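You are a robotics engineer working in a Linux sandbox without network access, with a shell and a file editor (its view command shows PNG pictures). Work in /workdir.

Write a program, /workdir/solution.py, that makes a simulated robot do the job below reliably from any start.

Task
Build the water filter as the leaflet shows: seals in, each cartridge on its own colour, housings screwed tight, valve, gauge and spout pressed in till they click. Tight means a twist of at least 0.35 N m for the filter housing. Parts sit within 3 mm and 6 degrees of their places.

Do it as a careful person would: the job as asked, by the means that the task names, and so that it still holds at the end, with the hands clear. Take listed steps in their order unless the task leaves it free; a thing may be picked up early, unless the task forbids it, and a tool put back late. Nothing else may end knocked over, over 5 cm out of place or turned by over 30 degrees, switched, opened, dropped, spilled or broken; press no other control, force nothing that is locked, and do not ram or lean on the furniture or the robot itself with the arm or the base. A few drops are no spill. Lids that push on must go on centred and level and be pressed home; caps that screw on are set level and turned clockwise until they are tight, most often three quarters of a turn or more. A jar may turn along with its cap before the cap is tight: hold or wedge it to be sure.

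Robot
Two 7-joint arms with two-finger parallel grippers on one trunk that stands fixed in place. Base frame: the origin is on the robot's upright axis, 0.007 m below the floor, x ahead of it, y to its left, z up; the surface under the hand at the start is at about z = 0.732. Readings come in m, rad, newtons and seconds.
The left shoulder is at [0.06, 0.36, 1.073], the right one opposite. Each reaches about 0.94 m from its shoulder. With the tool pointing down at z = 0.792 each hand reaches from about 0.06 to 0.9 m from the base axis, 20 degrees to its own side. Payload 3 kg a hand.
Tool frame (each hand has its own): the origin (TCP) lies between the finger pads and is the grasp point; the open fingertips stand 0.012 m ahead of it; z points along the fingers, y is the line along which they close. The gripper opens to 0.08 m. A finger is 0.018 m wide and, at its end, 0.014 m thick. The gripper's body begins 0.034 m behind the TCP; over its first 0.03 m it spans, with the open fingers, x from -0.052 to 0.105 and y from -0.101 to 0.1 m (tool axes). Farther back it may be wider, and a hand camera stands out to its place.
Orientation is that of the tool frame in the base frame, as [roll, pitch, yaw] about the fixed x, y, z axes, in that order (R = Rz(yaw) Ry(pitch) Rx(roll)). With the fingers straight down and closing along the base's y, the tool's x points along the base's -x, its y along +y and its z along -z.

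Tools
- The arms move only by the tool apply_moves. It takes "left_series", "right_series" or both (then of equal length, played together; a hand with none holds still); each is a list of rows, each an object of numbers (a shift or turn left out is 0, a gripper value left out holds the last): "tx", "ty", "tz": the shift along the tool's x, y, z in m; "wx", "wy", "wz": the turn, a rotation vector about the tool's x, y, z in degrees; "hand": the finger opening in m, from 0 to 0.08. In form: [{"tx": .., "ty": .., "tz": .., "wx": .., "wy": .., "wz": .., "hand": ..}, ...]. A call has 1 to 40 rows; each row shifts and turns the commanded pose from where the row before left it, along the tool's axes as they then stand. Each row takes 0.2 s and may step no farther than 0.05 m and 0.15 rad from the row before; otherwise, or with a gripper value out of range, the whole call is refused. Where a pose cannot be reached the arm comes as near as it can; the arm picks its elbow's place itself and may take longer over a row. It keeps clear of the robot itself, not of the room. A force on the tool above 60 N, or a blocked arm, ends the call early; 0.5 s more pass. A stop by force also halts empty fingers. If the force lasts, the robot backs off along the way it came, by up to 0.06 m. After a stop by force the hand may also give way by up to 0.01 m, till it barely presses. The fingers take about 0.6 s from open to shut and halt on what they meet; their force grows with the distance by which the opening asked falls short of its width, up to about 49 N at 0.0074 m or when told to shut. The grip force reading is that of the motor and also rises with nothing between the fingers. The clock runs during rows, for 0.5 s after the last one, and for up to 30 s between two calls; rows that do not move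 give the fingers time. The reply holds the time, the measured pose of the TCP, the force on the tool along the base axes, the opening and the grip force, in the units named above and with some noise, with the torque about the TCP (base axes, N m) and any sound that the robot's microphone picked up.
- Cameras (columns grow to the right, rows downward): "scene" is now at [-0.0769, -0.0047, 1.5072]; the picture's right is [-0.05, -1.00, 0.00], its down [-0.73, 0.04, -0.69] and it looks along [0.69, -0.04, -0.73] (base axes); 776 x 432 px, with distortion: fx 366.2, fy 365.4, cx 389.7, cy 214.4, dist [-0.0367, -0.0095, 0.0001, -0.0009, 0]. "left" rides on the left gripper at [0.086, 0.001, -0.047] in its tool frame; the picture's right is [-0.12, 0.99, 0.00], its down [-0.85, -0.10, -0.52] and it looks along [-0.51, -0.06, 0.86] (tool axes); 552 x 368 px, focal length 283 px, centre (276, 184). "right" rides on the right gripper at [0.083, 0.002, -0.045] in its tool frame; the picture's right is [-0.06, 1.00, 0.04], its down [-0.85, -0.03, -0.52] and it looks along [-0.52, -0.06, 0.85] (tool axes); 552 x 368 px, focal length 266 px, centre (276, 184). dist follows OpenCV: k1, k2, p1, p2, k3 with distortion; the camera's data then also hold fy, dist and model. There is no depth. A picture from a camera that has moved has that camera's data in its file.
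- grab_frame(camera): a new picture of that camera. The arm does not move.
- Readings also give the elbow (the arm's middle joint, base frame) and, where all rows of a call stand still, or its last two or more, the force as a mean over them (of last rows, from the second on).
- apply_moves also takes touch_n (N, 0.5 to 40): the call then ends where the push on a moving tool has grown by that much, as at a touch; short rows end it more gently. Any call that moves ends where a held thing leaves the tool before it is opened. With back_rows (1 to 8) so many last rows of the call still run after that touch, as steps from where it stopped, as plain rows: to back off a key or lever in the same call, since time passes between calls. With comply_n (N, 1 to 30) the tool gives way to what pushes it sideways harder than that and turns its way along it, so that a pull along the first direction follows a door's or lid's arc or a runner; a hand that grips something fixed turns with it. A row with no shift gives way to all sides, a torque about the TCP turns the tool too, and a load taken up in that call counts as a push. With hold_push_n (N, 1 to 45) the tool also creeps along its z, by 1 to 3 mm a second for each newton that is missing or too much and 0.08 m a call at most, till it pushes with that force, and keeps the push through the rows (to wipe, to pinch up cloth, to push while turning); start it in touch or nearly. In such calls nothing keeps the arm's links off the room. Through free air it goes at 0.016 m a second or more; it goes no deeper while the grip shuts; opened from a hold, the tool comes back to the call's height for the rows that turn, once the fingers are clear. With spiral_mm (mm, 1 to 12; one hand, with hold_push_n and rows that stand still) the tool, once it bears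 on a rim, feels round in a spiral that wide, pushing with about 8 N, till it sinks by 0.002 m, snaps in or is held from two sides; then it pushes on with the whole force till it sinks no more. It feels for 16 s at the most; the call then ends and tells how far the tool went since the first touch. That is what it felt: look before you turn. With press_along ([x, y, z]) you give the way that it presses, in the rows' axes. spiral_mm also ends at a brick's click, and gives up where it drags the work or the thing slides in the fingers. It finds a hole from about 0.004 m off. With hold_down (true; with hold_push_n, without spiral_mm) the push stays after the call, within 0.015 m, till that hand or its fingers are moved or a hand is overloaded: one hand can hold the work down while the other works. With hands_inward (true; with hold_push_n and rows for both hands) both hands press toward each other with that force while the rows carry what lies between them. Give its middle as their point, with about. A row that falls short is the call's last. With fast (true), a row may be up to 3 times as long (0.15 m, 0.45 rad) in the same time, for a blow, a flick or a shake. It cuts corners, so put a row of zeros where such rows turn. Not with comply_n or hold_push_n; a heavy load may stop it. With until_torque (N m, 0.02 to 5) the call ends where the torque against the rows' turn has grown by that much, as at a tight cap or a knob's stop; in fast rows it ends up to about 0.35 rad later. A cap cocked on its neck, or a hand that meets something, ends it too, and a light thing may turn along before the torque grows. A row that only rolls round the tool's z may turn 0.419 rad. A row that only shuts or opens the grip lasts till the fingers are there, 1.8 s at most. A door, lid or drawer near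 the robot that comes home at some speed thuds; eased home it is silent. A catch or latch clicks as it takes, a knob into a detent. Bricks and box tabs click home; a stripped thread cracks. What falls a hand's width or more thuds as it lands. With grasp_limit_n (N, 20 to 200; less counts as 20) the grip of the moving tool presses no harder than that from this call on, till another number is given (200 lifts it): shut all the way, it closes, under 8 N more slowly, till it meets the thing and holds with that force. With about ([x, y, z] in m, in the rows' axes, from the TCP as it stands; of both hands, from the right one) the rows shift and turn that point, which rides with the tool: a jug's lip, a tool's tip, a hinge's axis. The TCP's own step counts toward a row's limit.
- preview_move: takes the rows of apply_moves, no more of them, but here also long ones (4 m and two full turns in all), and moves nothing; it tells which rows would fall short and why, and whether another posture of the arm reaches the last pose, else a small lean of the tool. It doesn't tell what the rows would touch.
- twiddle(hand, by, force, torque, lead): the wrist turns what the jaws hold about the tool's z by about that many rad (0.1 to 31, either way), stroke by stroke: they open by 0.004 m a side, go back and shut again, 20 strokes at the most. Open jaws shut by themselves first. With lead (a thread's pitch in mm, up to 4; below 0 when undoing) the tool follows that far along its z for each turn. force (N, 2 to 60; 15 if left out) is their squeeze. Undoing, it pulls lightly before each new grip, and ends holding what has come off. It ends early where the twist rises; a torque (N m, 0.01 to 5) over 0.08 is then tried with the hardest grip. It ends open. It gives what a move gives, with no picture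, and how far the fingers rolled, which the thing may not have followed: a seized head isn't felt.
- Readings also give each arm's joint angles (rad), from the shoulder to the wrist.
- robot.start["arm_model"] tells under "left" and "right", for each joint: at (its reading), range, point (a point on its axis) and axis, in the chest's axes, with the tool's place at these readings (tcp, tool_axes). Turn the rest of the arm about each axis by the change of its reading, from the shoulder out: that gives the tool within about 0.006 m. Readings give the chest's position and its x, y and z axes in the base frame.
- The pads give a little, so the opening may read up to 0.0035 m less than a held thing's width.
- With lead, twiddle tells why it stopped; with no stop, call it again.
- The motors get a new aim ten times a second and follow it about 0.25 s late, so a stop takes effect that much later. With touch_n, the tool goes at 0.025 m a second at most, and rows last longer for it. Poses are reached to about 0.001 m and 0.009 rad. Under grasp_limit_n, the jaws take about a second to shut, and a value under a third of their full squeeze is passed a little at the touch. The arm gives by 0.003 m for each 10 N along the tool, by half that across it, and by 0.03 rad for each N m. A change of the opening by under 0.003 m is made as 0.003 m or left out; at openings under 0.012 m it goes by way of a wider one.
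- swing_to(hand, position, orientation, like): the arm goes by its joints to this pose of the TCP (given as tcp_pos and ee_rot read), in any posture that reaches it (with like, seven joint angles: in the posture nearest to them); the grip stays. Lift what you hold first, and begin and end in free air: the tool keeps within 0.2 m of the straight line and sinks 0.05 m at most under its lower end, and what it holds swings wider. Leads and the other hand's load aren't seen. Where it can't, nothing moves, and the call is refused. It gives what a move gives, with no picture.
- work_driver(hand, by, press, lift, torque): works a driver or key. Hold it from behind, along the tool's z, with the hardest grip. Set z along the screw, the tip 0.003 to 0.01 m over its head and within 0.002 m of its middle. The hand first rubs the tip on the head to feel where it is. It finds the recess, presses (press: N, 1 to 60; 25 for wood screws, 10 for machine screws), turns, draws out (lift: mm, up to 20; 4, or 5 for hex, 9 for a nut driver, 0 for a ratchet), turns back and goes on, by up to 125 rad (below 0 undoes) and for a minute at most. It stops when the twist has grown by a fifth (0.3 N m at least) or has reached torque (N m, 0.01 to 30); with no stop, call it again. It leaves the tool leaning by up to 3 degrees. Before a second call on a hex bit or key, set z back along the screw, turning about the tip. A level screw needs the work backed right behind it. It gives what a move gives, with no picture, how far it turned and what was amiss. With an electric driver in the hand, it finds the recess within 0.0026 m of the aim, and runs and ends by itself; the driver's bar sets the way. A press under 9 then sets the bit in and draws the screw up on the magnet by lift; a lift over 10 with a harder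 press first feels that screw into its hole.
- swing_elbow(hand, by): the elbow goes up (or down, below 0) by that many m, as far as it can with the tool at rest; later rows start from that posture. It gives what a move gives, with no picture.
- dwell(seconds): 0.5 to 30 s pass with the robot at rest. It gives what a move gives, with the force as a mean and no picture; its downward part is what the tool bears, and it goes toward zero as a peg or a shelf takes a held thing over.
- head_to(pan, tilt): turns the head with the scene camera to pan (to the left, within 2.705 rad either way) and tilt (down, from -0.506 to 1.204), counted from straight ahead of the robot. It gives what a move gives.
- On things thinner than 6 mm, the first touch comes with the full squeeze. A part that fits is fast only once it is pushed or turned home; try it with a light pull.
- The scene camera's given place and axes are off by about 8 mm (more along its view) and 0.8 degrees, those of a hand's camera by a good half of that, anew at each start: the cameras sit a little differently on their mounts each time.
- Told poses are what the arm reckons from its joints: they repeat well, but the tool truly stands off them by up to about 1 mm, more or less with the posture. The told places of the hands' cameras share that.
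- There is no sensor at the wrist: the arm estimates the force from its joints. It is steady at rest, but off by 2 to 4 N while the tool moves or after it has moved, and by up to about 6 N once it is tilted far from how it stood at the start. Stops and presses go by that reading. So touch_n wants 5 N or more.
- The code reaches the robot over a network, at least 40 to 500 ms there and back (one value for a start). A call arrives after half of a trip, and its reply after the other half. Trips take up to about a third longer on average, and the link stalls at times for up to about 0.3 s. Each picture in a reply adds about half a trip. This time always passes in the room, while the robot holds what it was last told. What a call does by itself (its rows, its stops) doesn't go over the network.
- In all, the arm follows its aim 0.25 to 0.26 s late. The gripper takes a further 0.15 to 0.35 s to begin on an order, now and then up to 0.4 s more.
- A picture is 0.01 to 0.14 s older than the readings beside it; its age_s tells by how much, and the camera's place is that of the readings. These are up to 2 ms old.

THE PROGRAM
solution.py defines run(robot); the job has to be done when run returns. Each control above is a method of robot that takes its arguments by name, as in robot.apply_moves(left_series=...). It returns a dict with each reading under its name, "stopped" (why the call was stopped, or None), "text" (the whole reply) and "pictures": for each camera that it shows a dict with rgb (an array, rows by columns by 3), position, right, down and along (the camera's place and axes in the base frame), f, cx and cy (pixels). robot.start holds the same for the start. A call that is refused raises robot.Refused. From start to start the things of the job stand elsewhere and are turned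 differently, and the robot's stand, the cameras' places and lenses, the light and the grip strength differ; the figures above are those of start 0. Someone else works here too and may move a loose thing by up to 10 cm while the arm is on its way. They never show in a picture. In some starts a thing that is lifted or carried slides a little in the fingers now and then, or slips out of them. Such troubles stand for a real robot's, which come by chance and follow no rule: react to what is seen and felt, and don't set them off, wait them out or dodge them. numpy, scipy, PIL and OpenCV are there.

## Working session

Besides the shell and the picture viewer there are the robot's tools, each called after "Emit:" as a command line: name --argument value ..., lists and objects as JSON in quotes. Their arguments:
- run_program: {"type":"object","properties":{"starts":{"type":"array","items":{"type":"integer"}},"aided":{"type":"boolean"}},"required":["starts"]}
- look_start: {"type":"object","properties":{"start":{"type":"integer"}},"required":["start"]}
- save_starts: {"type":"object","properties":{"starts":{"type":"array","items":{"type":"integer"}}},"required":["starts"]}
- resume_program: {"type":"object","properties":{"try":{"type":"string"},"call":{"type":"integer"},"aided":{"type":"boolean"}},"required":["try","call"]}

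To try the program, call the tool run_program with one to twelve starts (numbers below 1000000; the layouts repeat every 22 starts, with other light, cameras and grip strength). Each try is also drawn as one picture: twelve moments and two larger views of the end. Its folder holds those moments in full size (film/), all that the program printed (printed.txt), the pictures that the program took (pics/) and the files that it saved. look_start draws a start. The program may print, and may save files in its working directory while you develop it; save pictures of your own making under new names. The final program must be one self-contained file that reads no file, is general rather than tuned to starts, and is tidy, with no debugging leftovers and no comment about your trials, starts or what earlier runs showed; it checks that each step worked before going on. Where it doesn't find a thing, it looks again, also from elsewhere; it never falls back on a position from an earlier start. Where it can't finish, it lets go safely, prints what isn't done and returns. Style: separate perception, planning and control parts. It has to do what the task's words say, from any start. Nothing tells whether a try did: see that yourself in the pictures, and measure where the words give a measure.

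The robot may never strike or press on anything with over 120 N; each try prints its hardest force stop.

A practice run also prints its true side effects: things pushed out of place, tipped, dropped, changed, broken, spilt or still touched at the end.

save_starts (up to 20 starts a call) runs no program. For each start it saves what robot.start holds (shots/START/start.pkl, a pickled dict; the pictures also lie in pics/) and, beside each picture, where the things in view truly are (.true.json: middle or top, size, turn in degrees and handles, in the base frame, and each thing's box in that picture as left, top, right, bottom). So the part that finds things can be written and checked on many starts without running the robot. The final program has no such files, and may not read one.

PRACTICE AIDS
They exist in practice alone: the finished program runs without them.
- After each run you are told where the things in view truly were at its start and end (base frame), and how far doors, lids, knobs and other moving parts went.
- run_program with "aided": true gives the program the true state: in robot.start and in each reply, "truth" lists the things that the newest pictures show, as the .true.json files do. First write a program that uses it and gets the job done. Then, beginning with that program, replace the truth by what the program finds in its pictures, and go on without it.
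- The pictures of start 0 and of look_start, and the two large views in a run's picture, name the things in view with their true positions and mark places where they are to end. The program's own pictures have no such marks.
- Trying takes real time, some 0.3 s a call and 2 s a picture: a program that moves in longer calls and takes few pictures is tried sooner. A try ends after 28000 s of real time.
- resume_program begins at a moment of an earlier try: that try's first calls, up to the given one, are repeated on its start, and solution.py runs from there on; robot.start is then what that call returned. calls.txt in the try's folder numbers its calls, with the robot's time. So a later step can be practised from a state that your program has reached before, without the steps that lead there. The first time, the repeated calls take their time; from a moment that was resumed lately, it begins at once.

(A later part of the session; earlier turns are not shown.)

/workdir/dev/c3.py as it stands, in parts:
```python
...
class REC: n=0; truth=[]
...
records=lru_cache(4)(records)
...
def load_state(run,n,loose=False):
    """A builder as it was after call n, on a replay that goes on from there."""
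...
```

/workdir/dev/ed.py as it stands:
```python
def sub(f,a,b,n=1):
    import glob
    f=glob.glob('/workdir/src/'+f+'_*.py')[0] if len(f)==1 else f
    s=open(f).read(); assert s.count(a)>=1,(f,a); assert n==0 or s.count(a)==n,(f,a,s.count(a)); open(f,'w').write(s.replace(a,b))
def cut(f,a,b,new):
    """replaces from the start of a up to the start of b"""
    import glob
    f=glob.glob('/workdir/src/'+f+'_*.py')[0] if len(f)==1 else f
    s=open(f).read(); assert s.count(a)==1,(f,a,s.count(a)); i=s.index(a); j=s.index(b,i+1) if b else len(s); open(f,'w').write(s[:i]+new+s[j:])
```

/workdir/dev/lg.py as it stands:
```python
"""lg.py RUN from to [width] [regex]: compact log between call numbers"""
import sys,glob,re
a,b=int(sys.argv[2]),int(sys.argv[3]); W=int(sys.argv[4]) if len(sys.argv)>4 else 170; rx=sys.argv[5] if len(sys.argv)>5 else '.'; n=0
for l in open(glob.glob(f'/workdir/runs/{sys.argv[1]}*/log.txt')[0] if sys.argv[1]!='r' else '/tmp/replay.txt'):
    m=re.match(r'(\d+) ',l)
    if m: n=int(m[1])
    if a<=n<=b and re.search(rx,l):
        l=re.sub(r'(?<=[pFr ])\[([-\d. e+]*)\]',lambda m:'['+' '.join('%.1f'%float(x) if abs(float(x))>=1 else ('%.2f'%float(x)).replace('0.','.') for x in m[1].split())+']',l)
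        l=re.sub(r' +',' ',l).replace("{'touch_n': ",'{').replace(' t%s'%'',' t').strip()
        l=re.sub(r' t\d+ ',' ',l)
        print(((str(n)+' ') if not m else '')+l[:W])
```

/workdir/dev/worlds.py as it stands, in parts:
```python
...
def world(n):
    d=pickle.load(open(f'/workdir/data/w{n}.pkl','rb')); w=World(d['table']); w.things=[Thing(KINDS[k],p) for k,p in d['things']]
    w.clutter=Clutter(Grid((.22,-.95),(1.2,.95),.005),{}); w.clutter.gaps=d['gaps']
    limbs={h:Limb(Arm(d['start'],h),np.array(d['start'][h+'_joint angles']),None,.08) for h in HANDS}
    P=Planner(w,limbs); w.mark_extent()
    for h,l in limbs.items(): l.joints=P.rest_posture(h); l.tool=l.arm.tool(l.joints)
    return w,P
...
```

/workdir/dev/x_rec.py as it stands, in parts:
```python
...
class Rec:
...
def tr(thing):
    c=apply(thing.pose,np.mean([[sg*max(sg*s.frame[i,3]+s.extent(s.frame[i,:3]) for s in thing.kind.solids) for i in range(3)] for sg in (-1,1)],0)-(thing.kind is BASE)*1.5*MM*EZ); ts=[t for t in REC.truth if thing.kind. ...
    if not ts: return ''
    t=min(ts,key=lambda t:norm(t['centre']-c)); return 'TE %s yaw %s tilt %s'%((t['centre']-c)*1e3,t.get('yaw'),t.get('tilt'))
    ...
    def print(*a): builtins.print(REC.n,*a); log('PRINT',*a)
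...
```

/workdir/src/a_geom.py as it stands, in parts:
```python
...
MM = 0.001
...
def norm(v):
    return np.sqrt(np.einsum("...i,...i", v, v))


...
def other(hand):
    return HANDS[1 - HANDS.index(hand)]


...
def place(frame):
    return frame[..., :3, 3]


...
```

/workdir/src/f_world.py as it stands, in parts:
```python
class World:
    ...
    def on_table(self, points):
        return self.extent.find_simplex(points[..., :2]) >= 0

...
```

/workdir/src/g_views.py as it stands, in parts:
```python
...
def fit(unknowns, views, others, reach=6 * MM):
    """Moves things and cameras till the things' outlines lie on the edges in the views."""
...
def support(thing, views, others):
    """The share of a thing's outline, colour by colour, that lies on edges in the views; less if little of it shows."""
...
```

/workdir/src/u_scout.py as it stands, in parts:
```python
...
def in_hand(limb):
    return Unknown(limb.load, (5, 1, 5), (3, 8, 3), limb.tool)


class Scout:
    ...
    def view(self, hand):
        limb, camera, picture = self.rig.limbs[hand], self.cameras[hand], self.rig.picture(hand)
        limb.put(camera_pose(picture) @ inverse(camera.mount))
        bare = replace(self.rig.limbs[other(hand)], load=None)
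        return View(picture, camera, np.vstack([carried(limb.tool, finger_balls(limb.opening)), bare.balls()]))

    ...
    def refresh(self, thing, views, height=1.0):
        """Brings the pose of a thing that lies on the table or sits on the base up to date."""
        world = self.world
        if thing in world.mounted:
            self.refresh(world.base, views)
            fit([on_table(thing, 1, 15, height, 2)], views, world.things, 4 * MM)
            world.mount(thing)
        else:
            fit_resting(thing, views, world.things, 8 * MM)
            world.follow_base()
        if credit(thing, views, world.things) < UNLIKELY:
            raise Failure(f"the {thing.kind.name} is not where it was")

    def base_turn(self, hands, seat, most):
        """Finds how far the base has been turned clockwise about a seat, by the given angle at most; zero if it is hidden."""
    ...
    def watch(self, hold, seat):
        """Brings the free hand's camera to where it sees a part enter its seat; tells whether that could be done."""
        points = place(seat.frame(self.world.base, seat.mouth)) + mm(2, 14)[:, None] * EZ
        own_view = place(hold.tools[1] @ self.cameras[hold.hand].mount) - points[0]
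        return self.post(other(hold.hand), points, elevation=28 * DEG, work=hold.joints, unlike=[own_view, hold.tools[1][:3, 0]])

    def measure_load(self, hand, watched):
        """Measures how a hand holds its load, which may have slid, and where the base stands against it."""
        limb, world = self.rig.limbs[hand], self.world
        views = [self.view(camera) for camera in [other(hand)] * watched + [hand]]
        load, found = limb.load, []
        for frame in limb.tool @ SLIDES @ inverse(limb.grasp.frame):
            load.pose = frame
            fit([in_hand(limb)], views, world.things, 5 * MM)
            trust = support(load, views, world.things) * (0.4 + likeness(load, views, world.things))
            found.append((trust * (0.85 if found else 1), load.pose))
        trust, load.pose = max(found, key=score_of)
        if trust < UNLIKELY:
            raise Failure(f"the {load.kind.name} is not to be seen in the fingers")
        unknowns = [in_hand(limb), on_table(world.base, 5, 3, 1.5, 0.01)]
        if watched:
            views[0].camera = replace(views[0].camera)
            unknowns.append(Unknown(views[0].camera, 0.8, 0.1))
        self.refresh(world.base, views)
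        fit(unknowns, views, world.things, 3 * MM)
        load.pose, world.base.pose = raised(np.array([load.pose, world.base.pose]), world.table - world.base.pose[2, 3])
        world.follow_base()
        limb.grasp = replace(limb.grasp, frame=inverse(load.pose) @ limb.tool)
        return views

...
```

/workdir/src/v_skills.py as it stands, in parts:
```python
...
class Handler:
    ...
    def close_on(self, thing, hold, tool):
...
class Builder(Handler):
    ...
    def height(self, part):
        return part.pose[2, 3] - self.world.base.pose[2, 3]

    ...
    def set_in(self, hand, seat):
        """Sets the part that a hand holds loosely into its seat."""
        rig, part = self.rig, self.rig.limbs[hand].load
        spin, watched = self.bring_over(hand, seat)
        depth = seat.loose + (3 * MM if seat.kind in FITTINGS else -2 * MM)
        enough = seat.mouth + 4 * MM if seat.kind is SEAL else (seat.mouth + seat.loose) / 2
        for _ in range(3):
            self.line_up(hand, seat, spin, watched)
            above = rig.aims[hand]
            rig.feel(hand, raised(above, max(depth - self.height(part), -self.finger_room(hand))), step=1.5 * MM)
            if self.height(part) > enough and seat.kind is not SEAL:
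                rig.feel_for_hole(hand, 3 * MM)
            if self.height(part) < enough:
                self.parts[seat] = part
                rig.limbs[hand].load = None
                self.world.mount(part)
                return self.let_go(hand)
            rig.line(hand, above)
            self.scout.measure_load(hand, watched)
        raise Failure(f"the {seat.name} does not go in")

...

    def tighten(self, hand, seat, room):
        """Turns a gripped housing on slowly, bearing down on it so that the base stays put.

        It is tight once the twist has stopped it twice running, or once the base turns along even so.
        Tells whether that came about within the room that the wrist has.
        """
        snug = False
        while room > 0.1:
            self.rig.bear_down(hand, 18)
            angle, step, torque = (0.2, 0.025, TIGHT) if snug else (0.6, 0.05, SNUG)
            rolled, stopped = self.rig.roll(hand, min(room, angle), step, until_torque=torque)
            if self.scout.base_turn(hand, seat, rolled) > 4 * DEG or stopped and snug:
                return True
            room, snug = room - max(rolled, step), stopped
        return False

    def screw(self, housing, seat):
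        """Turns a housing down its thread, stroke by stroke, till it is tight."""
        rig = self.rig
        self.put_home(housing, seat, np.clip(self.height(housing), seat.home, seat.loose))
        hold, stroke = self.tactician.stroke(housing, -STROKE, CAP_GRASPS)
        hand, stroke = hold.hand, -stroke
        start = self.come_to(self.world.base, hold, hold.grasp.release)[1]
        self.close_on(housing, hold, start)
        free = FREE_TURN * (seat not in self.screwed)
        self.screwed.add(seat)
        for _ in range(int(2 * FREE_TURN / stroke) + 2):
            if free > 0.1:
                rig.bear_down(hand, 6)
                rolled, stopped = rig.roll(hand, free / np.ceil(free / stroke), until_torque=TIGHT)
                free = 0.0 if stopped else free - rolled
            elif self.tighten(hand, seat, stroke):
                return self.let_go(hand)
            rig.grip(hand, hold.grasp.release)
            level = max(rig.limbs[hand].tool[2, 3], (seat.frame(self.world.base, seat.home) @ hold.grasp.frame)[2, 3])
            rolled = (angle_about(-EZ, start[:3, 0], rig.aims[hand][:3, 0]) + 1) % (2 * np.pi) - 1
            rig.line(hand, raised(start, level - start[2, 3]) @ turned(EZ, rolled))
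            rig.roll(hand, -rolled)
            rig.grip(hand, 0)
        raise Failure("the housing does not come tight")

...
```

```bash
cd /workdir && cat src/g_views.py
```

```text
# ======================================================================================
# Perception
# ======================================================================================

OPPONENT = np.array([[0.2, 0.2, 0.2], [0.9, -0.9, 0], [-0.45, -0.45, 0.9]], np.float32)


def ramp(values, low, high):
    return np.clip((values - low) / (high - low), 0, 1)


def sample(image, pixels):
    """An image's values at pixel positions; zero outside it."""
    pixels = pixels.astype(np.float32)
    return cv2.remap(image, pixels[..., 0], pixels[..., 1], cv2.INTER_LINEAR)


def backdrop(light, plain):
    """The table's brightness across a picture, followed smoothly from its usual value over the plain pixels."""
    values, level = light[::6, ::6], 0.0
    for tolerance, blur in ((0.4, 40), (0.25, 20), (0.15, 10)):
        weight = (plain[::6, ::6] * np.exp(-((values - level) / tolerance) ** 2)).astype(np.float32)
        level = level + ndimage.gaussian_filter(weight * (values - level), blur) / (ndimage.gaussian_filter(weight, blur) + 0.04)
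    return cv2.resize(level, light.shape[::-1])


def camera_pose(picture):
    return pose_from_axes(picture["position"], [picture["right"], picture["down"], picture["along"]])


@dataclass(eq=False)
class Camera:
    """A hand's camera: its told pose on the tool, its true pose in the told one, and the table's colour as it sees it."""
    mount: np.ndarray
    pose: np.ndarray = field(default_factory=lambda: np.eye(4))
    grey: np.ndarray = None


class View:
    """A picture with its camera's geometry and the parts of it that the robot covers."""

    def __init__(self, picture, camera, balls):
        self.picture, self.camera, self.balls = picture, camera, balls
        self.rgb, self.told = picture["rgb"], camera_pose(picture)
        self.focal, self.centre = picture["f"], np.array([picture["cx"], picture["cy"]]) - 0.5
        self.lens = np.array([[self.focal, 0, self.centre[0]], [0, self.focal, self.centre[1]], [0, 0, 1]])

    @property
    def pose(self):
        return self.told @ self.camera.pose

    def project(self, points):
        """Pixel positions and depths."""
        local = apply(inverse(self.pose), points)
        depth = np.maximum(local[..., 2], 1e-4)
        return self.focal * local[..., :2] / depth[..., None] + self.centre, depth

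    @cached_property
    def cover(self):
        """The depth at which the robot blocks each pixel."""
        cover = np.full(self.rgb.shape[:2], 9.0, np.float32)
        pixels, depths = self.project(self.balls[:, :3])
        for index in np.argsort(-depths):
            if depths[index] > max(1.3 * self.balls[index, 3], 0.03):
                slant = np.hypot(1, norm(pixels[index] - self.centre) / self.focal)
                radius = self.focal * (self.balls[index, 3] + 3 * MM) / depths[index] * min(slant, 1.4)
                cv2.circle(cover, tuple(int(value) for value in pixels[index]), int(radius), float(depths[index]), -1)
        cover[:3], cover[-3:], cover[:, :3], cover[:, -3:] = 0, 0, 0, 0
        return cover

    def shows(self, points):
        """Tells for each point whether it lies in the picture, with nothing of the robot before it."""
        pixels, depth = self.project(points)
        column, line = np.moveaxis(np.clip(pixels.round(), 0, np.array(self.cover.shape[::-1]) - 1).astype(int), -1, 0)
        return self.cover[line, column] > depth

    @cached_property
    def balanced(self):
        """The picture scaled so that the table is about 1 in each channel."""
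        return cv2.GaussianBlur((self.rgb / self.camera.grey).astype(np.float32), (0, 0), 0.7)

    @cached_property
    def tone(self):
        return self.balanced @ OPPONENT.T

    @cached_property
    def colours(self):
        """For each colour, how much each pixel looks like it."""
        red, green, blue = np.moveaxis(np.log(self.balanced + 0.08), -1, 0)
        warm, cool, light = red - green, blue - green, np.log(self.balanced.mean(-1) + 0.02)
        chroma = np.hypot(warm, cool)
        reddish = ramp(np.minimum(warm, warm + cool), 0.2, 0.55)
        rough = cv2.morphologyEx(light, cv2.MORPH_GRADIENT, np.ones((3, 3)))
        light = light - backdrop(light, (chroma < 0.08) & (rough < 0.12))
        white = ramp(chroma, 0.3, 0.15) * ramp(light, 0.03, 0.55)
        shaded = ramp(chroma, 0.25, 0.15) * ramp(light, -0.45, -0.2) * ramp(cv2.blur(warm, (3, 3)), 0.025, 0.075)
        return {"table": ramp(chroma, 0.16, 0.08) * ramp(np.abs(light + 0.1), 0.5, 0.35) * ramp(rough, 0.25, 0.15),
                "white": np.maximum(white, 0.45 * shaded),
                "paper": cv2.morphologyEx(white, cv2.MORPH_CLOSE, np.ones((15, 15))),
                "black": ramp(chroma, 0.4, 0.2) * ramp(light, -0.08, -0.7),
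                "blue": ramp(cool - warm, 0.25, 0.7),
                "clear": ramp(cool - warm, 0.03, 0.13),
                "red": reddish,
                "orange": ramp(warm - cool, 0.6, 1.0) * ramp(warm, 0.28, 0.4) * (1 - reddish),
                "wood": ramp(np.minimum(warm, -cool), 0.05, 0.16) * ramp(warm - cool, 1.1, 0.8),
                "brass": ramp(-cool, 0.1, 0.35) * ramp(warm, 0, 0.1),
                "metal": ramp(chroma, 0.3, 0.15) * ramp(rough, 0.15, 0.5)}

    def flattened(self, image, grid, height):
        """An image of this view laid onto a level grid."""
        local = inverse(self.pose)[:3] @ np.array([[0, grid.step, grid.low[0]], [grid.step, 0, grid.low[1]], [0, 0, height], [0, 0, 1]])
        flat = cv2.warpPerspective(image, self.lens @ local, grid.shape[::-1], flags=cv2.INTER_LINEAR | cv2.WARP_INVERSE_MAP)
        lines, columns = np.ogrid[:grid.shape[0], :grid.shape[1]]
        flat[local[2, 0] * columns + local[2, 1] * lines + local[2, 2] < 0.02] = 0
        return flat

    def rays(self, columns, lines):
        """The rays through pixels, each as long as it takes to reach a depth of one."""
        local = np.stack([columns - self.centre[0], lines - self.centre[1], np.full(lines.shape, self.focal)], -1)
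        return local.reshape(-1, 3) @ self.pose[:3, :3].T / self.focal

    def scene(self, things, stride=4):
        """For each pixel the depth of the known thing that it shows, and the number of that thing's colour."""
        lines, columns = np.mgrid[:self.rgb.shape[0]:stride, :self.rgb.shape[1]:stride] + (stride - 1) / 2
        depth, colours = (values.reshape(lines.shape).repeat(stride, 0).repeat(stride, 1)[:self.rgb.shape[0], :self.rgb.shape[1]]
                          for values in cast(things, place(self.pose), self.rays(columns, lines)))
        return np.minimum(depth, self.cover).astype(np.float32), colours.astype(np.uint8)

    def pixels_of(self, thing, others):
        """Evenly spread pixels at which the thing should show: their lines and columns, and the colours due there."""
        corners = self.project(apply(thing.pose, thing.kind.corners))[0]
        low, high = np.clip([corners.min(0), corners.max(0)], 0, self.cover.shape[::-1]).astype(int)
        stride = max(1, int(np.sqrt(np.prod(high - low) / 900)))
        lines, columns = np.mgrid[low[1]:high[1]:stride, low[0]:high[0]:stride].reshape(2, -1)
        eye, rays = place(self.pose), self.rays(columns, lines)
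        depth, colours = cast([thing], eye, rays, thing)
        shown = np.nonzero(depth < self.cover[lines, columns])[0]
        shown = shown[depth[shown] <= cast(others, eye, rays[shown], thing)[0]]
        return lines[shown], columns[shown], colours[shown], stride ** 2


@dataclass
class Outline:
    """Points on a thing's visible edges, with their tangents, the colours on both sides and the edges' own colours."""
    points: np.ndarray
    tangents: np.ndarray
    sides: np.ndarray
    colours: np.ndarray

    def __getitem__(self, chosen):
        return Outline(self.points[chosen], self.tangents[chosen], self.sides[chosen], self.colours[chosen])

    @property
    def changes(self):
        """How the tone should change across each edge."""
        return (TONES[self.sides[:, 0]] - TONES[self.sides[:, 1]]) @ OPPONENT.T


def outline(thing, eye, step, others=()):
    pieces = [solid.contour(apply(inverse(thing.pose), eye), step) for solid in thing.kind.solids]
    points, tangents = map(np.vstack, zip(*pieces))
    points, tangents = apply(thing.pose, points), tangents @ thing.pose[:3, :3].T
    colours = np.repeat([COLOURS.index(solid.colour) for solid in thing.kind.solids], [len(piece[0]) for piece in pieces])
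    rays = points - eye
    across = 0.35 * MM * unit(np.cross(tangents, rays))
    depth, sides = cast({thing, *others}, eye, np.vstack([rays + across, rays - across]), thing)
    visible = depth.reshape(2, -1).max(0) > 1 - 1.2 * MM / norm(rays)
    return Outline(points, tangents, sides.reshape(2, -1).T, colours)[visible]


@dataclass
class Match:
    """An outline's points with the edges that a view shows near them."""
    view: View
    thing: Thing
    points: np.ndarray
    edges: np.ndarray
    normals: np.ndarray
    lengths: np.ndarray
    strengths: np.ndarray
    colours: np.ndarray

    def errors(self):
        """By how many pixels each point misses its edge, and how that changes when the point moves."""
        pixels, depth = self.view.project(apply(self.thing.pose, self.points))
        outward = ((pixels - self.view.centre) * self.normals).sum(1)
        slopes = np.column_stack([self.view.focal * self.normals, -outward]) / depth[:, None]
        return ((pixels - self.edges) * self.normals).sum(1), slopes @ self.view.pose[:3, :3].T


def match(thing, view, reach, others):
    """Looks across a thing's outline, as far as the reach, for the edges that suit it best; None if it does not show."""
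    eye = place(view.pose)
    scale = view.focal / norm(thing.middle - eye)
    if not view.shows(apply(thing.pose, thing.kind.balls[:, :3])).any():
        return None
    step = max(3.5 / scale, thing.kind.reach / 30)
    line = outline(thing, eye, step, others)
    line = line[view.shows(line.points)]
    if len(line.points) < 6:
        return None
    pixels, _ = view.project(line.points)
    along = view.project(line.points + step * line.tangents)[0] - pixels
    lengths, along = norm(along), unit(along)
    normals = along[:, ::-1] * (1, -1)
    window = np.clip(reach * scale, 1.5, 30)
    offsets = np.arange(-np.ceil(2 * window) - 2, np.ceil(2 * window) + 3) / 2
    strip = pixels[:, None] + offsets[:, None] * normals[:, None]
    profile = sum(sample(view.tone, strip + side * along[:, None]) for side in (-1, 0, 1)) / 3
    change = profile[:, 2:] - profile[:, :-2]
    size = norm(change)
    suits = np.einsum("nsc,nc->ns", unit(change), unit(line.changes))
    suits = np.where(norm(line.changes)[:, None] > 0.1, 0.15 + 0.85 * ramp(suits, 0.0, 0.8), 0.8)
    strength = (np.tanh(size / (profile[:, 1:-1, 0] + 0.25) / 0.09) * suits)[:, 1:-1]
    peaks = (size[:, 1:-1] >= size[:, 2:]) & (size[:, 1:-1] >= size[:, :-2])
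    best = (peaks * strength * np.exp(-(offsets[2:-2] / window) ** 2)).argmax(1)
    rows = np.arange(len(best))
    before, at, after = (size[rows, best + shift] for shift in range(3))
    offset = offsets[best + 2] + 0.5 * np.clip(0.5 * (before - after) / np.minimum(before - 2 * at + after, -1e-9), -1, 1)
    return Match(view, thing, apply(inverse(thing.pose), line.points), pixels + offset[:, None] * normals, normals, lengths,
                 (peaks * strength)[rows, best], line.colours)


class Unknown:
    """A thing or a camera whose pose is in doubt: by so much along and about the given axes."""

    def __init__(self, owner, shifts, turns, frame=None):
        self.owner, self.first, self.change = owner, owner.pose, np.zeros(6)
        self.doubt = np.concatenate([np.broadcast_to(shifts, 3) * MM, np.broadcast_to(turns, 3) * DEG])
        self.frame = frame if frame is not None else np.eye(4) if isinstance(owner, Camera) else pose(owner.middle)

    def slopes(self, found, slopes):
        """How a match's errors change with this pose."""
        if self.owner is found.thing:
            frame, sign = self.frame @ pose(self.change[:3]), 1
        else:
            frame, sign = found.view.told, -(self.owner is found.view.camera)
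        levers = apply(found.thing.pose, found.points) - place(frame)
        return sign * np.hstack([slopes @ frame[:3, :3], np.cross(levers, slopes) @ frame[:3, :3]])

    def move(self, step):
        self.change += step
        self.owner.pose = self.frame @ pose(self.change[:3], rotation(self.change[3:])) @ inverse(self.frame) @ self.first


def on_table(thing, shift=8.0, turn=10.0, height=0.7, tilt=0.1):
    return Unknown(thing, (shift, shift, height), (tilt, tilt, turn))


def fit(unknowns, views, others, reach=6 * MM):
    """Moves things and cameras till the things' outlines lie on the edges in the views."""
    things = [unknown.owner for unknown in unknowns if isinstance(unknown.owner, Thing)]
    stiffness = np.concatenate([unknown.doubt for unknown in unknowns]) ** -2
    for window in np.geomspace(reach, 1.0 * MM, 3 + int(2 * np.log(reach / MM))):
        matches = list(filter(None, (match(thing, view, window, [*things, *others]) for thing in things for view in views)))
        if not matches:
            return
        errors, slopes, weights, widths = [], [], [], []
        for found in matches:
            error, slope = found.errors()
            errors.append(error)
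            slopes.append(np.hstack([unknown.slopes(found, slope) for unknown in unknowns]))
            weights.append(found.strengths * found.lengths / (4 + found.lengths.sum() / 120))
            widths.append(np.full(len(error), 0.4 + 0.3 * window * found.view.focal / norm(found.thing.middle - place(found.view.pose))))
        errors, slopes, weights, widths = map(np.concatenate, (errors, slopes, weights, widths))
        change, step = np.concatenate([unknown.change for unknown in unknowns]), np.zeros(len(stiffness))
        for softness in (3, 2, 1.5, 1, 1, 1):
            weighted = slopes.T * (weights / (1 + ((errors + slopes @ step) / (softness * widths)) ** 2) ** 2)
            step = -np.linalg.solve(weighted @ slopes + np.diag(stiffness), weighted @ errors + stiffness * change)
        for unknown, part in zip(unknowns, step.reshape(-1, 6)):
            unknown.move(part)


def slide(thing, views, others, step, counts):
    """Shifts a thing by up to so many steps along each axis, to where its outline best parts the colours; tells how well."""
    shifts = step * (np.indices(2 * np.array(counts) + 1).reshape(3, -1, 1).T[0] - counts)[:, None]
    met, shown = np.zeros((2, len(shifts)))
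    for view in views:
        if view.shows(thing.middle):
            eye = place(view.pose)
            line = outline(thing, eye, thing.kind.reach / 8, others)
            line = line[line.sides[:, 0] != line.sides[:, 1]]
            if len(line.points):
                across = max(0.8 * step, norm(thing.middle - eye) / view.focal) * unit(np.cross(line.tangents, line.points - eye))
                one, two = (sample(view.tone, view.project(line.points + side * across + shifts)[0]) for side in (1, -1))
                change = np.einsum("snc,nc->sn", one - two, unit(line.changes)) / (one[..., 0] + two[..., 0] + 0.5)
                seen = view.shows(line.points + shifts)
                met, shown = met + (np.tanh(change / 0.07) * seen).sum(1), shown + seen.sum(1)
    scores = met / (shown + 60)
    thing.pose = shifted(thing.pose, shifts[scores.argmax(), 0])
    return max(scores.max(), 0)


def fit_resting(thing, views, others, reach=6 * MM, **doubt):
    """Fits a thing that rests at a known height; that may give a little in the fit, for the cameras' own errors."""
    height = thing.middle[2]
    fit([on_table(thing, **{"tilt": thing.kind.wobble, **doubt})], views, others, reach)
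    thing.pose = raised(thing.pose, height - thing.middle[2])


def support(thing, views, others):
    """The share of a thing's outline, colour by colour, that lies on edges in the views; less if little of it shows."""
    shown, met, extent = np.zeros(len(COLOURS)), np.zeros(len(COLOURS)), 0.0
    for found in filter(None, (match(thing, view, 1.5 * MM, others) for view in views)):
        scale = found.view.focal / norm(thing.middle - place(found.view.pose))
        close = np.exp(-0.5 * (found.errors()[0] / (0.6 + 0.2 * thing.kind.grain * scale)) ** 2)
        np.add.at(shown, found.colours, found.lengths)
        np.add.at(met, found.colours, found.lengths * found.strengths * close)
        extent += found.lengths.sum() / scale
    weights = np.sqrt(shown)
    return (weights * met / (shown + 3)).sum() / (weights.sum() + 1e-9) * np.tanh(extent / (3 * thing.kind.reach))


def likeness(thing, views, others):
    """How well the views show, colour by colour, the thing's colours where they are due."""
    shown, met = np.zeros((2, len(COLOURS)))
    for view in views:
        lines, columns, colours, area = view.pixels_of(thing, others)
        for colour in set(colours):
            values = view.colours[COLOURS[colour]][lines, columns][colours == colour]
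            shown[colour] += area * len(values)
            met[colour] += area * ramp(values, 0, 0.5).sum()
    weights = shown ** 0.3
    return np.exp((weights * np.log((met + 2) / (shown + 4) + 0.05)).sum() / (weights.sum() + 1e-9)) - 0.05


def credit(thing, views, others):
    """How far the views bear out that the thing is there: about 0.1 where it isn't and 0.6 where it is."""
    return support(thing, views, others) * likeness(thing, views, others)


def dial_turn(gauge, views):
    """By how much a gauge's needle and scale are turned from where its pose has them; None if they do not show clearly."""
    angles, scores = wrap(circle(360)), np.zeros(360)
    shifts = Grid(mm(-1.5, -1.5), mm(1.6, 1.6), 0.3 * MM).points(0).reshape(-1, 1, 1, 3)
    marks = apply(gauge.pose, apply(turned(EZ, angles), DIAL_MARKS) + shifts)
    for view in views:
        if view.shows(marks[0, ::30]).all() and angle_between(place(view.pose) - gauge.middle, gauge.pose[:3, 2]) < 55 * DEG:
            green = sample(view.balanced[..., 1], view.project(marks)[0].reshape(len(shifts), -1, 2))
            green = green.reshape(marks.shape[:-1]).mean(-1).min(0)
            scores += 1 - green / np.median(green)
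    best = scores.argmax()
    rival = scores[np.abs(wrap(angles - angles[best])) > 15 * DEG].max()
    return angles[best] if scores[best] > 1.15 * rival + 0.01 else None


def table_colour(views, height):
    points = Grid((0.42, -0.4), (0.85, 0.35), 0.01).points(height).reshape(-1, 3)
    return np.median(np.vstack([view.rgb[tuple(view.project(points[view.shows(points)])[0].astype(int).T[::-1])] for view in views]), 0)
```

```bash
cd /workdir && cat dev/b2.py dev/b1.sh dev/c3.py; cat src/f_world.py
```

```text
"""b2.py RUN...: measure_load on all recorded occasions; error of the load against the base"""
exec(open('/workdir/dev/c3.py').read())
import re
E={}
for run in A:
    R=records(run); n=0; calls=[]
    for l in open(glob.glob(f'/workdir/runs/{run}*/log.txt')[0]):
        m=re.match(r'(\d+) ',l); n=int(m[1]) if m else n
        if 'load slid' in l: calls.append(n)
    for n in calls:
        if os.environ.get('ONLY') and str(n) not in os.environ['ONLY'].split(','): continue
        watched=R[n-1][0]=='grab_frame'; b=load_state(run,n-1-watched); hand=R[n][1]['camera']; l=b.rig.limbs[hand]; w=b.world
        try: V=b.scout.measure_load(hand,watched)
        except Failure as f: print(run,n,f); continue
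        REC.truth=R[n][2]['truth']+(R[n-1][2]['truth'] if watched else [])
        g=lambda t: np.array([float(x) for x in tr(t).split('[')[1].split(']')[0].split()]) if tr(t) else np.zeros(3)
        e=g(l.load)-g(w.base); E.setdefault(l.load.kind.name.split()[-1],[]).append(norm(e[:2]))
        if norm(e[:2])>1.8: print(run,n,l.load.kind.name,'rel',e,'load',g(l.load),np.array([[support(t,[v],w.things) for v in V] for t in (l.load,w.base)]).ravel())
for k,v in E.items(): print(k,len(v),np.percentile(v,(50,90,100)))
export OMP_NUM_THREADS=1; cd /workdir
python dev/b1.py 0 1 2 3 4 5 6 7 8 9 033_start23 033_start25 033_start22 > /tmp/o1.txt 2>&1 &
python dev/b1.py 10 11 12 13 14 15 16 17 18 19 20 21 032_start24 033_start26 > /tmp/o2.txt 2>&1; wait; cat /tmp/o1.txt /tmp/o2.txt
import sys; __name__='x'; A=sys.argv[1:]
exec(open('/workdir/dev/replay.py').read())
def views_of(run):
    R=records(run); start=decode(R[0][2])
    class Rb: pass
    rb=Rb(); rb.start=start; rig=Rig(rb); w=World(.73); sc=Scout(rig,Tactician(Planner(w,rig.limbs)),None); out={}
    for i,(n,k,r) in enumerate(R[1:],1):
        if isinstance(r,str): continue
        if n=='grab_frame':
            rig.picture=lambda c: decode(r)['pictures'][c]; v=sc.view(k['camera']); v.truth=r.get('truth',[]); v.hand=k['camera']; out[i]=v
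        else: rig.note(r)
    for c in sc.cameras.values(): c.grey=table_colour([v for v in list(out.values())[:10] if v.camera is c],.725)
    return sc,out
def true_base(v):
    t=[t for t in v.truth if 'base' in t['name']]
    return t and flat_pose(*t[0]['centre'][:2],t[0]['foot_top_z'][0],t[0]['yaw']*DEG)

class REC: n=0; truth=[]
from functools import lru_cache
records=lru_cache(4)(records)
@lru_cache(8)
def states(run): return pickle.load(open((glob.glob(f'/workdir/runs/{run}*/states.pkl')+[f'/workdir/data/states/{run}.pkl'])[0],'rb'))
def load_state(run,n,loose=False):
    """A builder as it was after call n, on a replay that goes on from there."""
    global REC,_logf
    S=states(run)[n]; rp=Replay(run); _logf=sys.stdout if os.environ.get('V') else open('/tmp/replay.txt','a'); REC=Rec(rp); b=Builder(REC); rp.i=REC.n=n
    w=b.world; w.table=S['table']; w.extent=None if S['extent'] is None else Delaunay(S['extent'])
    K={k.name:k for k in [BASE,LEAFLET,UNSEEN,*STOCK]}
    w.things=[Thing(K[k],p) for k,p,m in S['things']]
    for t,(k,p,m) in zip(w.things,S['things']):
        if m: w.mount(t)
    if S['clutter']:
        g=Grid((0,0),(1,1),.1); g.__dict__=S['clutter'][0]; w.clutter=Clutter(g,{}); w.clutter.gaps={k:v.astype(float) for k,v in S['clutter'][1].items()}
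    for h,c in b.scout.cameras.items(): c.pose,c.grey=S['cams'][h]
    b.rig.aims=dict(S['aims']); b.parts={SEATS[s]:w.things[t] for s,t in S['parts'].items() if t is not None}
    b.rig.reply=next(r[2] for r in rp.R[n::-1] if r[0]!='grab_frame' and not isinstance(r[2],str))
    for h,l in b.rig.limbs.items():
        l.joints,l.tool,l.opening,i,g=S['limbs'][h]; l.load=None if i is None else w.things[i]; l.grasp=g and Grasp(**{k:g[k] for k in ('frame','width','opening','cost')})
    return b
def views_at(run,n,calls):
    b=load_state(run,n); R=records(run); out=[]
    for i in calls:
        if R[i][0]=='grab_frame':
            bb=load_state(run,i-1); bb.scout.cameras=b.scout.cameras; v=bb.scout.view(R[i][1]['camera']); v.truth=R[i][2].get('truth',[]); v.n=i; out.append(v)
    return load_state(run,n),out


class World:
    """What is known of the table and the things on it."""

    def __init__(self, table):
        self.table, self.things, self.clutter, self.extent = table, [], None, None
        self.mounted = {}

    def all_of(self, *kinds):
        return [thing for thing in self.things if thing.kind in kinds]

    def loose(self, kind):
        return [thing for thing in self.all_of(kind) if thing not in self.mounted]

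    def forget(self, thing):
        self.things = [known for known in self.things if known is not thing]

    @property
    def base(self):
        return self.all_of(BASE)[0]

    def set_table(self, height):
        """Corrects the table's height, and with it that of all things."""
        for thing in self.things:
            thing.pose = raised(thing.pose, height - self.table)
        self.table = height

    def mount(self, thing):
        """From now on the thing goes wherever the base goes."""
        self.mounted[thing] = inverse(self.base.pose) @ thing.pose

    def follow_base(self):
        for thing, frame in self.mounted.items():
            thing.pose = self.base.pose @ frame

    def mark_extent(self):
        """Notes the area between the things as a part of the table that is surely there."""
        self.extent = Delaunay([thing.middle[:2] for thing in self.things])

    def on_table(self, points):
        return self.extent.find_simplex(points[..., :2]) >= 0

    def ground_distance(self, points, table=True):
        """Distance from the low things that have no model, and from the table."""
        height = points[..., 2] - self.table
        distance = height if table else np.full(height.shape, np.inf)
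        return distance if self.clutter is None else np.minimum(distance, self.clutter.distance(points, height))

    def visible(self, points, eyes, balls, slack):
        """Tells for each point whether nothing known hides it from its eye; slack is the depth to which it may lie in a body."""
        depth, _ = cast(self.things, eyes, points - eyes)
        return (depth > 1 - slack / norm(points - eyes)) & ~hidden_by_balls(eyes, points, balls)


def cast(things, eyes, rays, through=None):
    """For each ray the parameter at which it meets the first solid, and the number of that solid's colour.

    The rays pass through the clear parts of one thing only.
    """
    eyes, along = np.broadcast_to(eyes, rays.shape), unit(rays)
    depth, colour = np.full(len(rays), np.inf), np.zeros(len(rays), int)
    for thing in things:
        offset = thing.middle - eyes
        near = np.nonzero((offset * offset).sum(1) - (offset * along).sum(1) ** 2 < thing.kind.reach ** 2)[0]
        local = inverse(thing.pose)
        origin, ray = apply(local, eyes[near]), rays[near] @ local[:3, :3].T
        for solid in thing.kind.solids if len(near) else ():
            if solid.colour != "clear" or thing is not through:
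                hit = solid.first_hit(origin, ray)
                first = hit < depth[near]
                depth[near[first]], colour[near[first]] = hit[first], COLOURS.index(solid.colour)
    return depth, colour
```

```bash
cd /workdir/dev && export OMP_NUM_THREADS=1 && python - <<'E'
from ed import *
sub('v','def tighten(self, hand, seat, room):','def tighten(self, hand, seat, room, eyes):')
sub('v','self.scout.base_turn(hand, seat, rolled)','self.scout.base_turn(eyes, seat, rolled)')
sub('v','''        self.close_on(housing, hold, start)
        free =''','''        eyes = [hand] + [other(hand)] * self.scout.watch(hold, seat)
        self.close_on(housing, hold, start)
        free =''')
sub('v','self.tighten(hand, seat, stroke)','self.tighten(hand, seat, stroke, eyes)')
E
cd /workdir; ONLY=653,658,661 DRAW=653,658,661 SPAN=.12 python dev/b2.py 033_start23
```

```text
033_start23 653 valve rel [-3.36 -5.26  5.4 ] load [ 0.23 -1.95  6.65] [0.   0.57 0.45 0.18]
033_start23 658 valve rel [-4.43 -4.33 -0.72] load [-1.23 -1.02  0.53] [0.16 0.62 0.46 0.19]
033_start23 661 valve rel [-5.55 -3.9  -1.8 ] load [-2.15 -0.9  -0.55] [0.   0.53 0.46 0.17]
valve 3 [6.24 6.67 6.78]
```

View /workdir/dev/a.png

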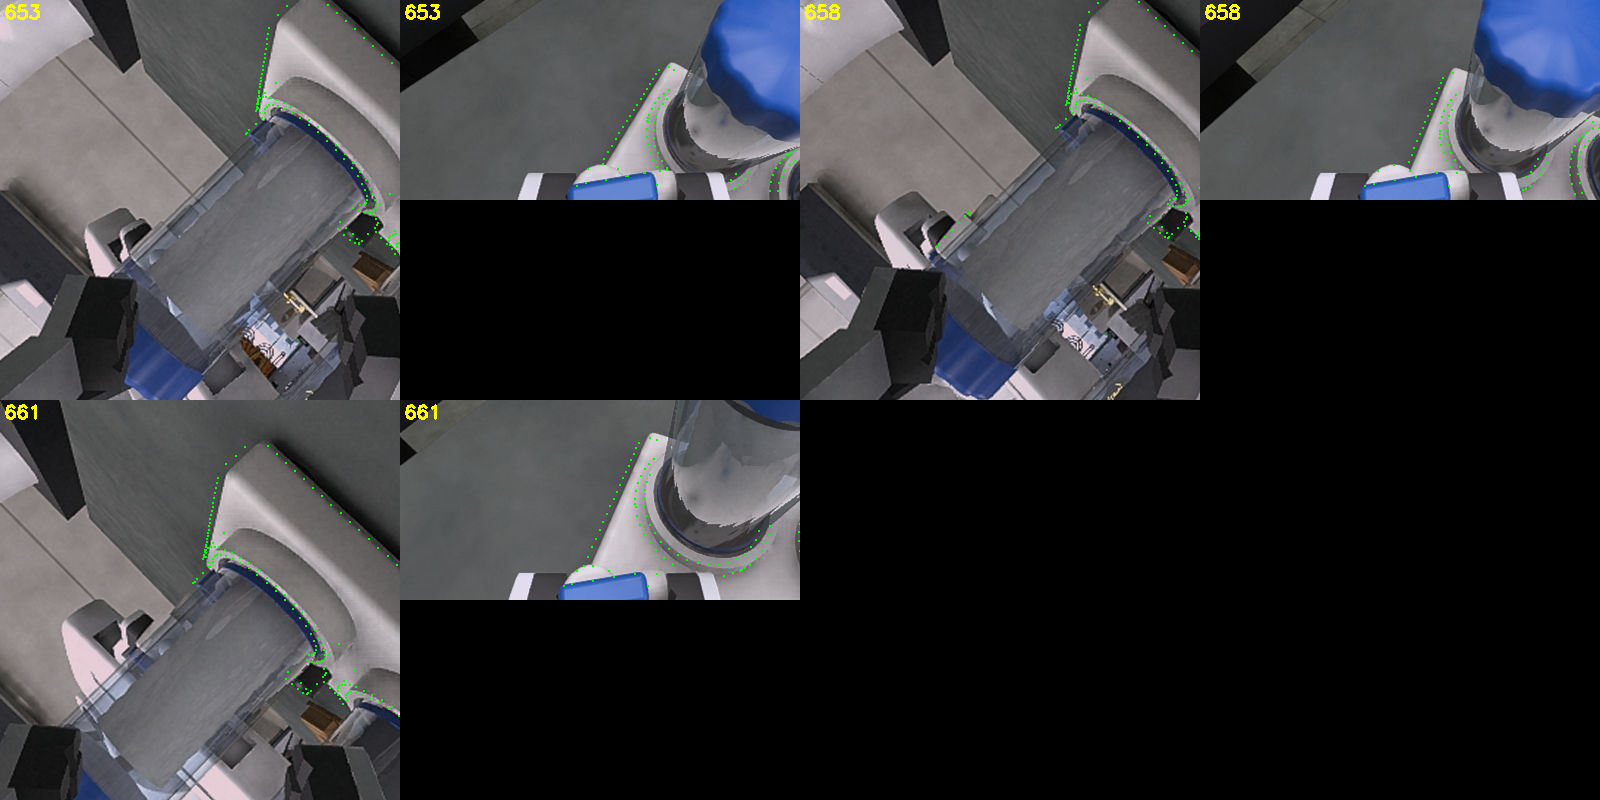

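```bash
cd /workdir; export OMP_NUM_THREADS=1; cat > /tmp/t7.py <<'E'
exec(open('/workdir/dev/c3.py').read())
run='033_start23'; R=records(run)
for n in (653,658,661):
    b=load_state(run,n-2); w=b.world; REC.truth=R[n][2]['truth']+R[n-1][2]['truth']
    print(n,'before',tr(w.base))
    hand=R[n][1]['camera']
    V=[b.scout.view(other(hand)),b.scout.view(hand)]
    REC.truth=R[n][2]['truth']+R[n-1][2]['truth']
    print([support(w.base,[v],w.things) for v in V])
    b.scout.refresh(w.base,V); print('refresh',tr(w.base),[support(w.base,[v],w.things) for v in V])
E
python /tmp/t7.py; python dev/lg.py 033_start23 630 665 220
```

```text
653 before TE [2.91 3.93 1.25] yaw 5.0 tilt 0
[np.float64(0.472860650344519), np.float64(0.11918399640414916)]
refresh TE [-0.23 -1.77  1.25] yaw 5.0 tilt 0 [np.float64(0.6635222757145145), np.float64(0.5217354628093903)]
658 before TE [3.59 3.39 1.25] yaw 5.0 tilt 0
[np.float64(0.46690577684626217), np.float64(0.17284218416465988)]
refresh TE [-0.55 -1.75  1.25] yaw 5.0 tilt 0 [np.float64(0.635095485734447), np.float64(0.5734521276827304)]
661 before TE [3.22 3.39 1.25] yaw 5.0 tilt 0
[np.float64(0.4772838524211415), np.float64(0.1643856242645318)]
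refresh TE [-0.38 -1.57  1.25] yaw 5.0 tilt 0 [np.float64(0.6480065580612641), np.float64(0.6591642283789275)]
630 r swing p[510.5 -472.3 1057.0] F[-1.8 -.40 -2.5] T[ 0.07 -0.2 -0.17] w40.8 q[ 0.01 -0.36 -0.25 2.56 -0.13 0.68 -2.39]
631 pic right
632 r swing p[706.4 -400.0 1039.8] F[-1.8 -.60 -2.4] T[ 0.03 -0.2 -0.12] w40.8 q[-0.07 0.15 -0.03 2.21 -0.41 0.15 -1.94]
633 pic right
634 r swing p[765.6 -223.1 1046.4] F[-.90 .70 -2.7] T[ 0.03 -0.11 -0.17] w40.8 q[-0.03 0.35 0.25 1.84 -0.49 0.49 -1.67]
635 pic right
636 r swing p[589.4 -166.2 1050.4] F[-.20 -2.6 -.90] T[ 0.28 0.08 -0.25] w40.8 q[ 0.16 0.26 0.28 1.75 -0.23 1.46 -1.04]
637 pic right
637 found base 0.27 [535.1 78.0 746.4]
637 found base 0.27 [535.1 78.0 746.4]
637 refresh base moved [-.02 .03 .00] 0.0deg sup 0.74 like 0.77 TE [.91 -1.1 1.2] yaw 7.0 tilt 0
637 found leaflet 0.75 [968.9 140.7 848.7]
637 found block 0.62 [687.6 -211.3 724.0]
637 found rest 0.63 [778.1 92.9 723.5]
637 found valve 0.54 [486.7 -172.8 725.5]
637 found gauge 0.46 [847.7 -184.0 730.2]
637 found spout 0.20 [960.7 344.9 724.5]
637 found spout 0.22 [743.1 -265.0 795.7]
637 found leaflet 0.61 [1006.0 648.5 848.7]
637 in_seat 0.06 [-117.2 -45.7 31.4] r[-4.9 .29 -92.0] TE [62.1 -198.7 -49.9] yaw 116.0 tilt 90
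637 ===== valve
638 r swing p[542.3 -176.4 850.1] F[.40 1.0 -1.8] T[-0.2 0.23 -0.24] w40.8 q[0.23 0.51 0.1 1.92 0.09 1.23 0.33]
639 pic right
640 r swing p[563.4 -170.8 838.0] F[-2.2 .50 -2.6] T[-0.12 0.02 -0.23] w40.8 q[ 0.14 0.58 0.2 1.85 -0.01 1.2 -1.92]
641 pic right
642 r swing p[498.7 -107.2 844.4] F[-1.8 -2.1 -1.5] T[ 0.18 0.04 -0.11] w40.8 q[ 0.33 0.4 0.27 2.15 -0.46 0.95 -3.17]
643 pic right
643 found valve 0.44 [487.1 -173.4 725.5]
643 found valve 0.44 [487.1 -173.5 725.5]
643 relocate valve moved [.39 -.64 .00] 0.9deg TE [.04 1.3 -1.5] yaw 116.0 tilt 90
643 pick ['right tilt 66 w33 cost 5.4', None]
644 r grip 47 p[498.8 -107.3 844.3] F[-1.7 -2.0 -1.7] T[ 0.16 0.05 -0.11] w46.8
645 r swing p[518.0 -157.9 786.8] F[-2.6 -1.5 -.20] T[ 0.14 -0.08 -0.36] w46.8 q[ 0.23 0.56 0.18 2.05 -0.12 0.97 -3.05]
646 pic right
646 refresh valve moved [3.6 .66 .00] 2.8deg sup 0.54 like 0.91 TE [-3.5 .63 -1.5] yaw 116.0 tilt 90
647 r rows2 {8.0} p[499.0 -167.3 731.9] F[-.90 -1.8 -.50] T[ 0.25 0.11 -0.33] w46.8
648 r grip 0 p[499.0 -167.3 731.9] F[-.70 -2.0 -1.3] T[ 0.26 0.12 -0.35] w31.9
649 r rows5 p[498.9 -167.1 802.3] F[-1.6 -3.1 -2.6] T[ 0.3 0.03 -0.36] w31.9
650 r swing p[435.9 20.6 852.7] F[.50 2.6 -3.2] T[ 0.03 0.16 -0.16] w31.9 q[0.24 0.56 0.26 2.1 1.13 1.19 0.56]
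651 l swing p[455.4 198.1 827.3] F[-1.0 -1.4 -.10] T[0.08 0.18 0.14] w47.5 q[ 0.1 0.43 -0.04 2.32 1. 1.24 -1.91]
652 pic left
653 pic right
653 refresh base moved [3.2 5.8 .00] 1.4deg sup 0.60 like 0.64 TE [-.25 -1.9 1.2] yaw 5.0 tilt 0
653 load slid [.40 2.3 1.3] r[5.9 -3.8 -6.4] in base [-109.7 -45.9 99.0] r[5.7 -3.4 -140.5] sup [.29 .56 .45 .20] d [.28 .14] TE [-2.8 -1.4 -1.3] yaw -134.0 tilt 0 | base 3.39 1.25] yaw 5.0 tilt 0
654 r swing p[470.2 -45.2 880.7] F[.80 5.6 -3.1] T[-0.03 0.34 0.09] w31.9 q[-0.11 0.51 0.44 2.17 1.08 1.19 0.65]
655 r swing p[432.9 20.3 852.8] F[1.4 3.0 -1.9] T[0.02 0.2 0.03] w31.9 q[-0.18 0.65 0.69 2.19 1.09 0.95 0.65]
656 l swing p[454.1 201.0 827.3] F[.20 -1.3 .40] T[ 0.11 0.1 -0.07] w47.5 q[ 0.1 0.43 -0.04 2.32 1. 1.24 -1.91]
657 pic left
658 pic right
658 refresh base moved [4.1 5.1 .00] 0.4deg sup 0.60 like 0.64 TE [-.52 -1.7 1.2] yaw 5.0 tilt 0
658 load slid [-.98 -.11 .60] r[.54 .28 .54] in base [-116.4 -43.8 99.1] r[-1.3 .12 -149.5] sup [.27 .58 .47 .20] d [.28 .14] TE [-1.7 -1.1 .02] yaw -144.0 tilt 6 | base 3.39 1.25] yaw 5.0 tilt 0
659 r rows3 {12.0} p[434.2 20.1 802.3] F[.60 4.8 -3.4] T[-0.03 0.23 0. ] w31.9
660 pic left
661 pic right
661 refresh base moved [3.6 4.9 .00] 0.3deg sup 0.62 like 0.61 TE [-.39 -1.5 1.2] yaw 5.0 tilt 0
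661 load slid [.14 .01 -.13] r[-.02 -.21 .12] in base [-114.4 -44.2 48.8] r[.05 .01 -150.1] sup [.41 .53 .46 .17] d [.28 .14] TE [-2.3 -.99 -.79] yaw -144.0 tilt 5 | base 3.02 1.25] yaw 5.0 tilt 0
662 r rows11 {8.0} p[434.8 19.9 798.2] F[1.5 4.7 -2.6] T[-0.07 0.26 0.04] w31.9 ["stopped in row 6 (right hand): F changed by as much as was asked; the commanded pose now lies on the row's line, as far along as the tool 
663 r rows8 {8.0} p[434.7 19.8 798.2] F[1.4 4.7 -2.9] T[-0.07 0.26 0.05] w31.9 ["stopped in row 3 (right hand): F changed by as much as was asked; the commanded pose now lies on the row's line, as far along as the tool g
664 r rows3 {'hold_push_n': 8, 'spiral_mm': 3.0} p[433.6 14.4 781.0] F[1.4 4.8 -.90] T[-0.16 0.25 0.09] w31.9 ['the right tool went since the first touch: [-0.0009, -0.0056, -0.0171]', 'stopped in row 3 (right hand): it 
665 r grip 41 p[433.9 14.3 781.0] F[1.5 4.7 -1.2] T[-0.16 0.23 0.08] w40.9
```

```bash
cd /workdir/dev && export OMP_NUM_THREADS=1 && python - <<'E'
from ed import *
sub('u','''        unknowns = [in_hand(limb), on_table(world.base, 5, 3, 1.5, 0.01)]
''','''        self.refresh(world.base, views)
        unknowns = [in_hand(limb), on_table(world.base, 5, 3, 1.5, 0.01)]
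''')
sub('u','''        self.refresh(world.base, views)
        fit(unknowns, views, world.things, 3 * MM)''','''        fit(unknowns, views, world.things, 3 * MM)''')
E
cd /workdir; (python dev/b2.py 033_start23 033_start22 > /tmp/p1.txt 2>&1 & python dev/b2.py 033_start25 033_start26 032_start24 > /tmp/p2.txt 2>&1; wait; cat /tmp/p1.txt /tmp/p2.txt)
```

```text
033_start23 85 seal rel [0.75 2.2  0.12] load [1.46 1.5  1.37] [0.52 0.59 0.75 0.74]
033_start23 275 housing rel [-0.77  1.84 -0.62] load [-1.48  2.05  0.63] [0.29 0.59 0.78 0.14]
033_start22 133 seal rel [1.62 1.38 0.67] load [1.87 2.04 1.32] [0.38 0.68 0.67 0.8 ]
seal 16 [0.86 1.82 2.32]
cartridge 12 [0.92 1.25 1.45]
housing 17 [1.14 1.67 1.99]
valve 6 [1.07 1.51 1.75]
gauge 2 [0.9  0.99 1.01]
spout 3 [1.1  1.51 1.61]
033_start25 97 seal rel [-0.76  5.72  2.89] load [-0.28  6.38  3.94] [0.33 0.55 0.74 0.75]
033_start25 100 seal rel [-0.8   5.25  2.91] load [-0.21  5.88  3.96] [0.37 0.55 0.75 0.78]
033_start25 196 white cartridge rel [1.49 1.03 0.12] load [0.94 1.44 1.17] [0.4  0.44 0.82 0.75]
032_start24 51 seal rel [-1.07  2.77  0.06] load [-1.1   2.31  0.28] [0.5  0.57 0.7  0.75]
032_start24 54 seal rel [-1.12  2.49 -0.99] load [-1.09  1.96 -0.77] [0.6  0.55 0.72 0.71]
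032_start24 83 seal rel [ 1.74  1.04 -0.67] load [ 0.56  1.49 -0.45] [0.61 0.53 0.69 0.7 ]
032_start24 117 seal rel [-1.33  1.38 -1.27] load [-0.97  1.89 -1.05] [0.47 0.51 0.65 0.63]
seal 22 [1.15 2.95 5.77]
cartridge 13 [0.91 1.56 1.81]
housing 13 [1.18 1.6  1.61]
valve 6 [0.76 1.09 1.27]
gauge 4 [0.42 0.92 1.1 ]
spout 6 [1.1  1.48 1.62]
```

```bash
cd /workdir/dev && export OMP_NUM_THREADS=1 && python - <<'E'
from ed import *
sub('v','''            if self.height(part) < enough:
''','''            if self.height(part) < enough and norm(place(rig.limbs[hand].tool - above)[:2]) < 4.5 * MM:
''')
E
cd /workdir; grep -n "^def place" -A3 src/a_geom.py; time bash dev/b1.sh
```

```text
101:def place(frame):
102-    return frame[..., :3, 3]
103-
104-
0 t16 2 black 0.90; spout 0.23
1 t18 2 black 0.67
2 t19 2 black 0.69; housi 0.24
3 t18 2 black 0.79; spout 0.25
4 t20 2 black 0.67; gauge 0.22
5 t19 2 black 0.67; housi 0.23; spout 0.24
6 t18 2 black 0.77; MISSING housing; spout 0.19
7 t18 2 black 0.86
8 t19 2 black 0.82
9 t19 2 black 0.75; spout 0.20
033_start23 t28 2 black 0.73
033_start25 t29 2 black 0.75; spout 0.22
033_start22 t29 2 black 0.82; spout 0.19
10 t18 2 black 0.77
11 t19 2 black 0.61; spout 0.23
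12 t21 2 black 0.64; spout 0.19
13 t23 2 black 0.83; housi 0.22; spout 0.23
14 t18 2 white 0.22; black 0.53
15 t18 2 black 0.75
16 t18 2 black 0.76
17 t19 1 black 0.80; spout 0.24
18 t23 2 black 0.61; housi 0.24; housi 0.21; gauge 0.19; spout 0.17
19 t19 2 black 0.61; spout 0.21
20 t19 1 black 0.81
21 t17 2 black 0.83; housi 0.22
032_start24 t31 2 black 0.76
033_start26 t34 2 black 0.78; spout 0.21
real	5m9.149s
user	9m29.883s
sys	0m15.455s
```

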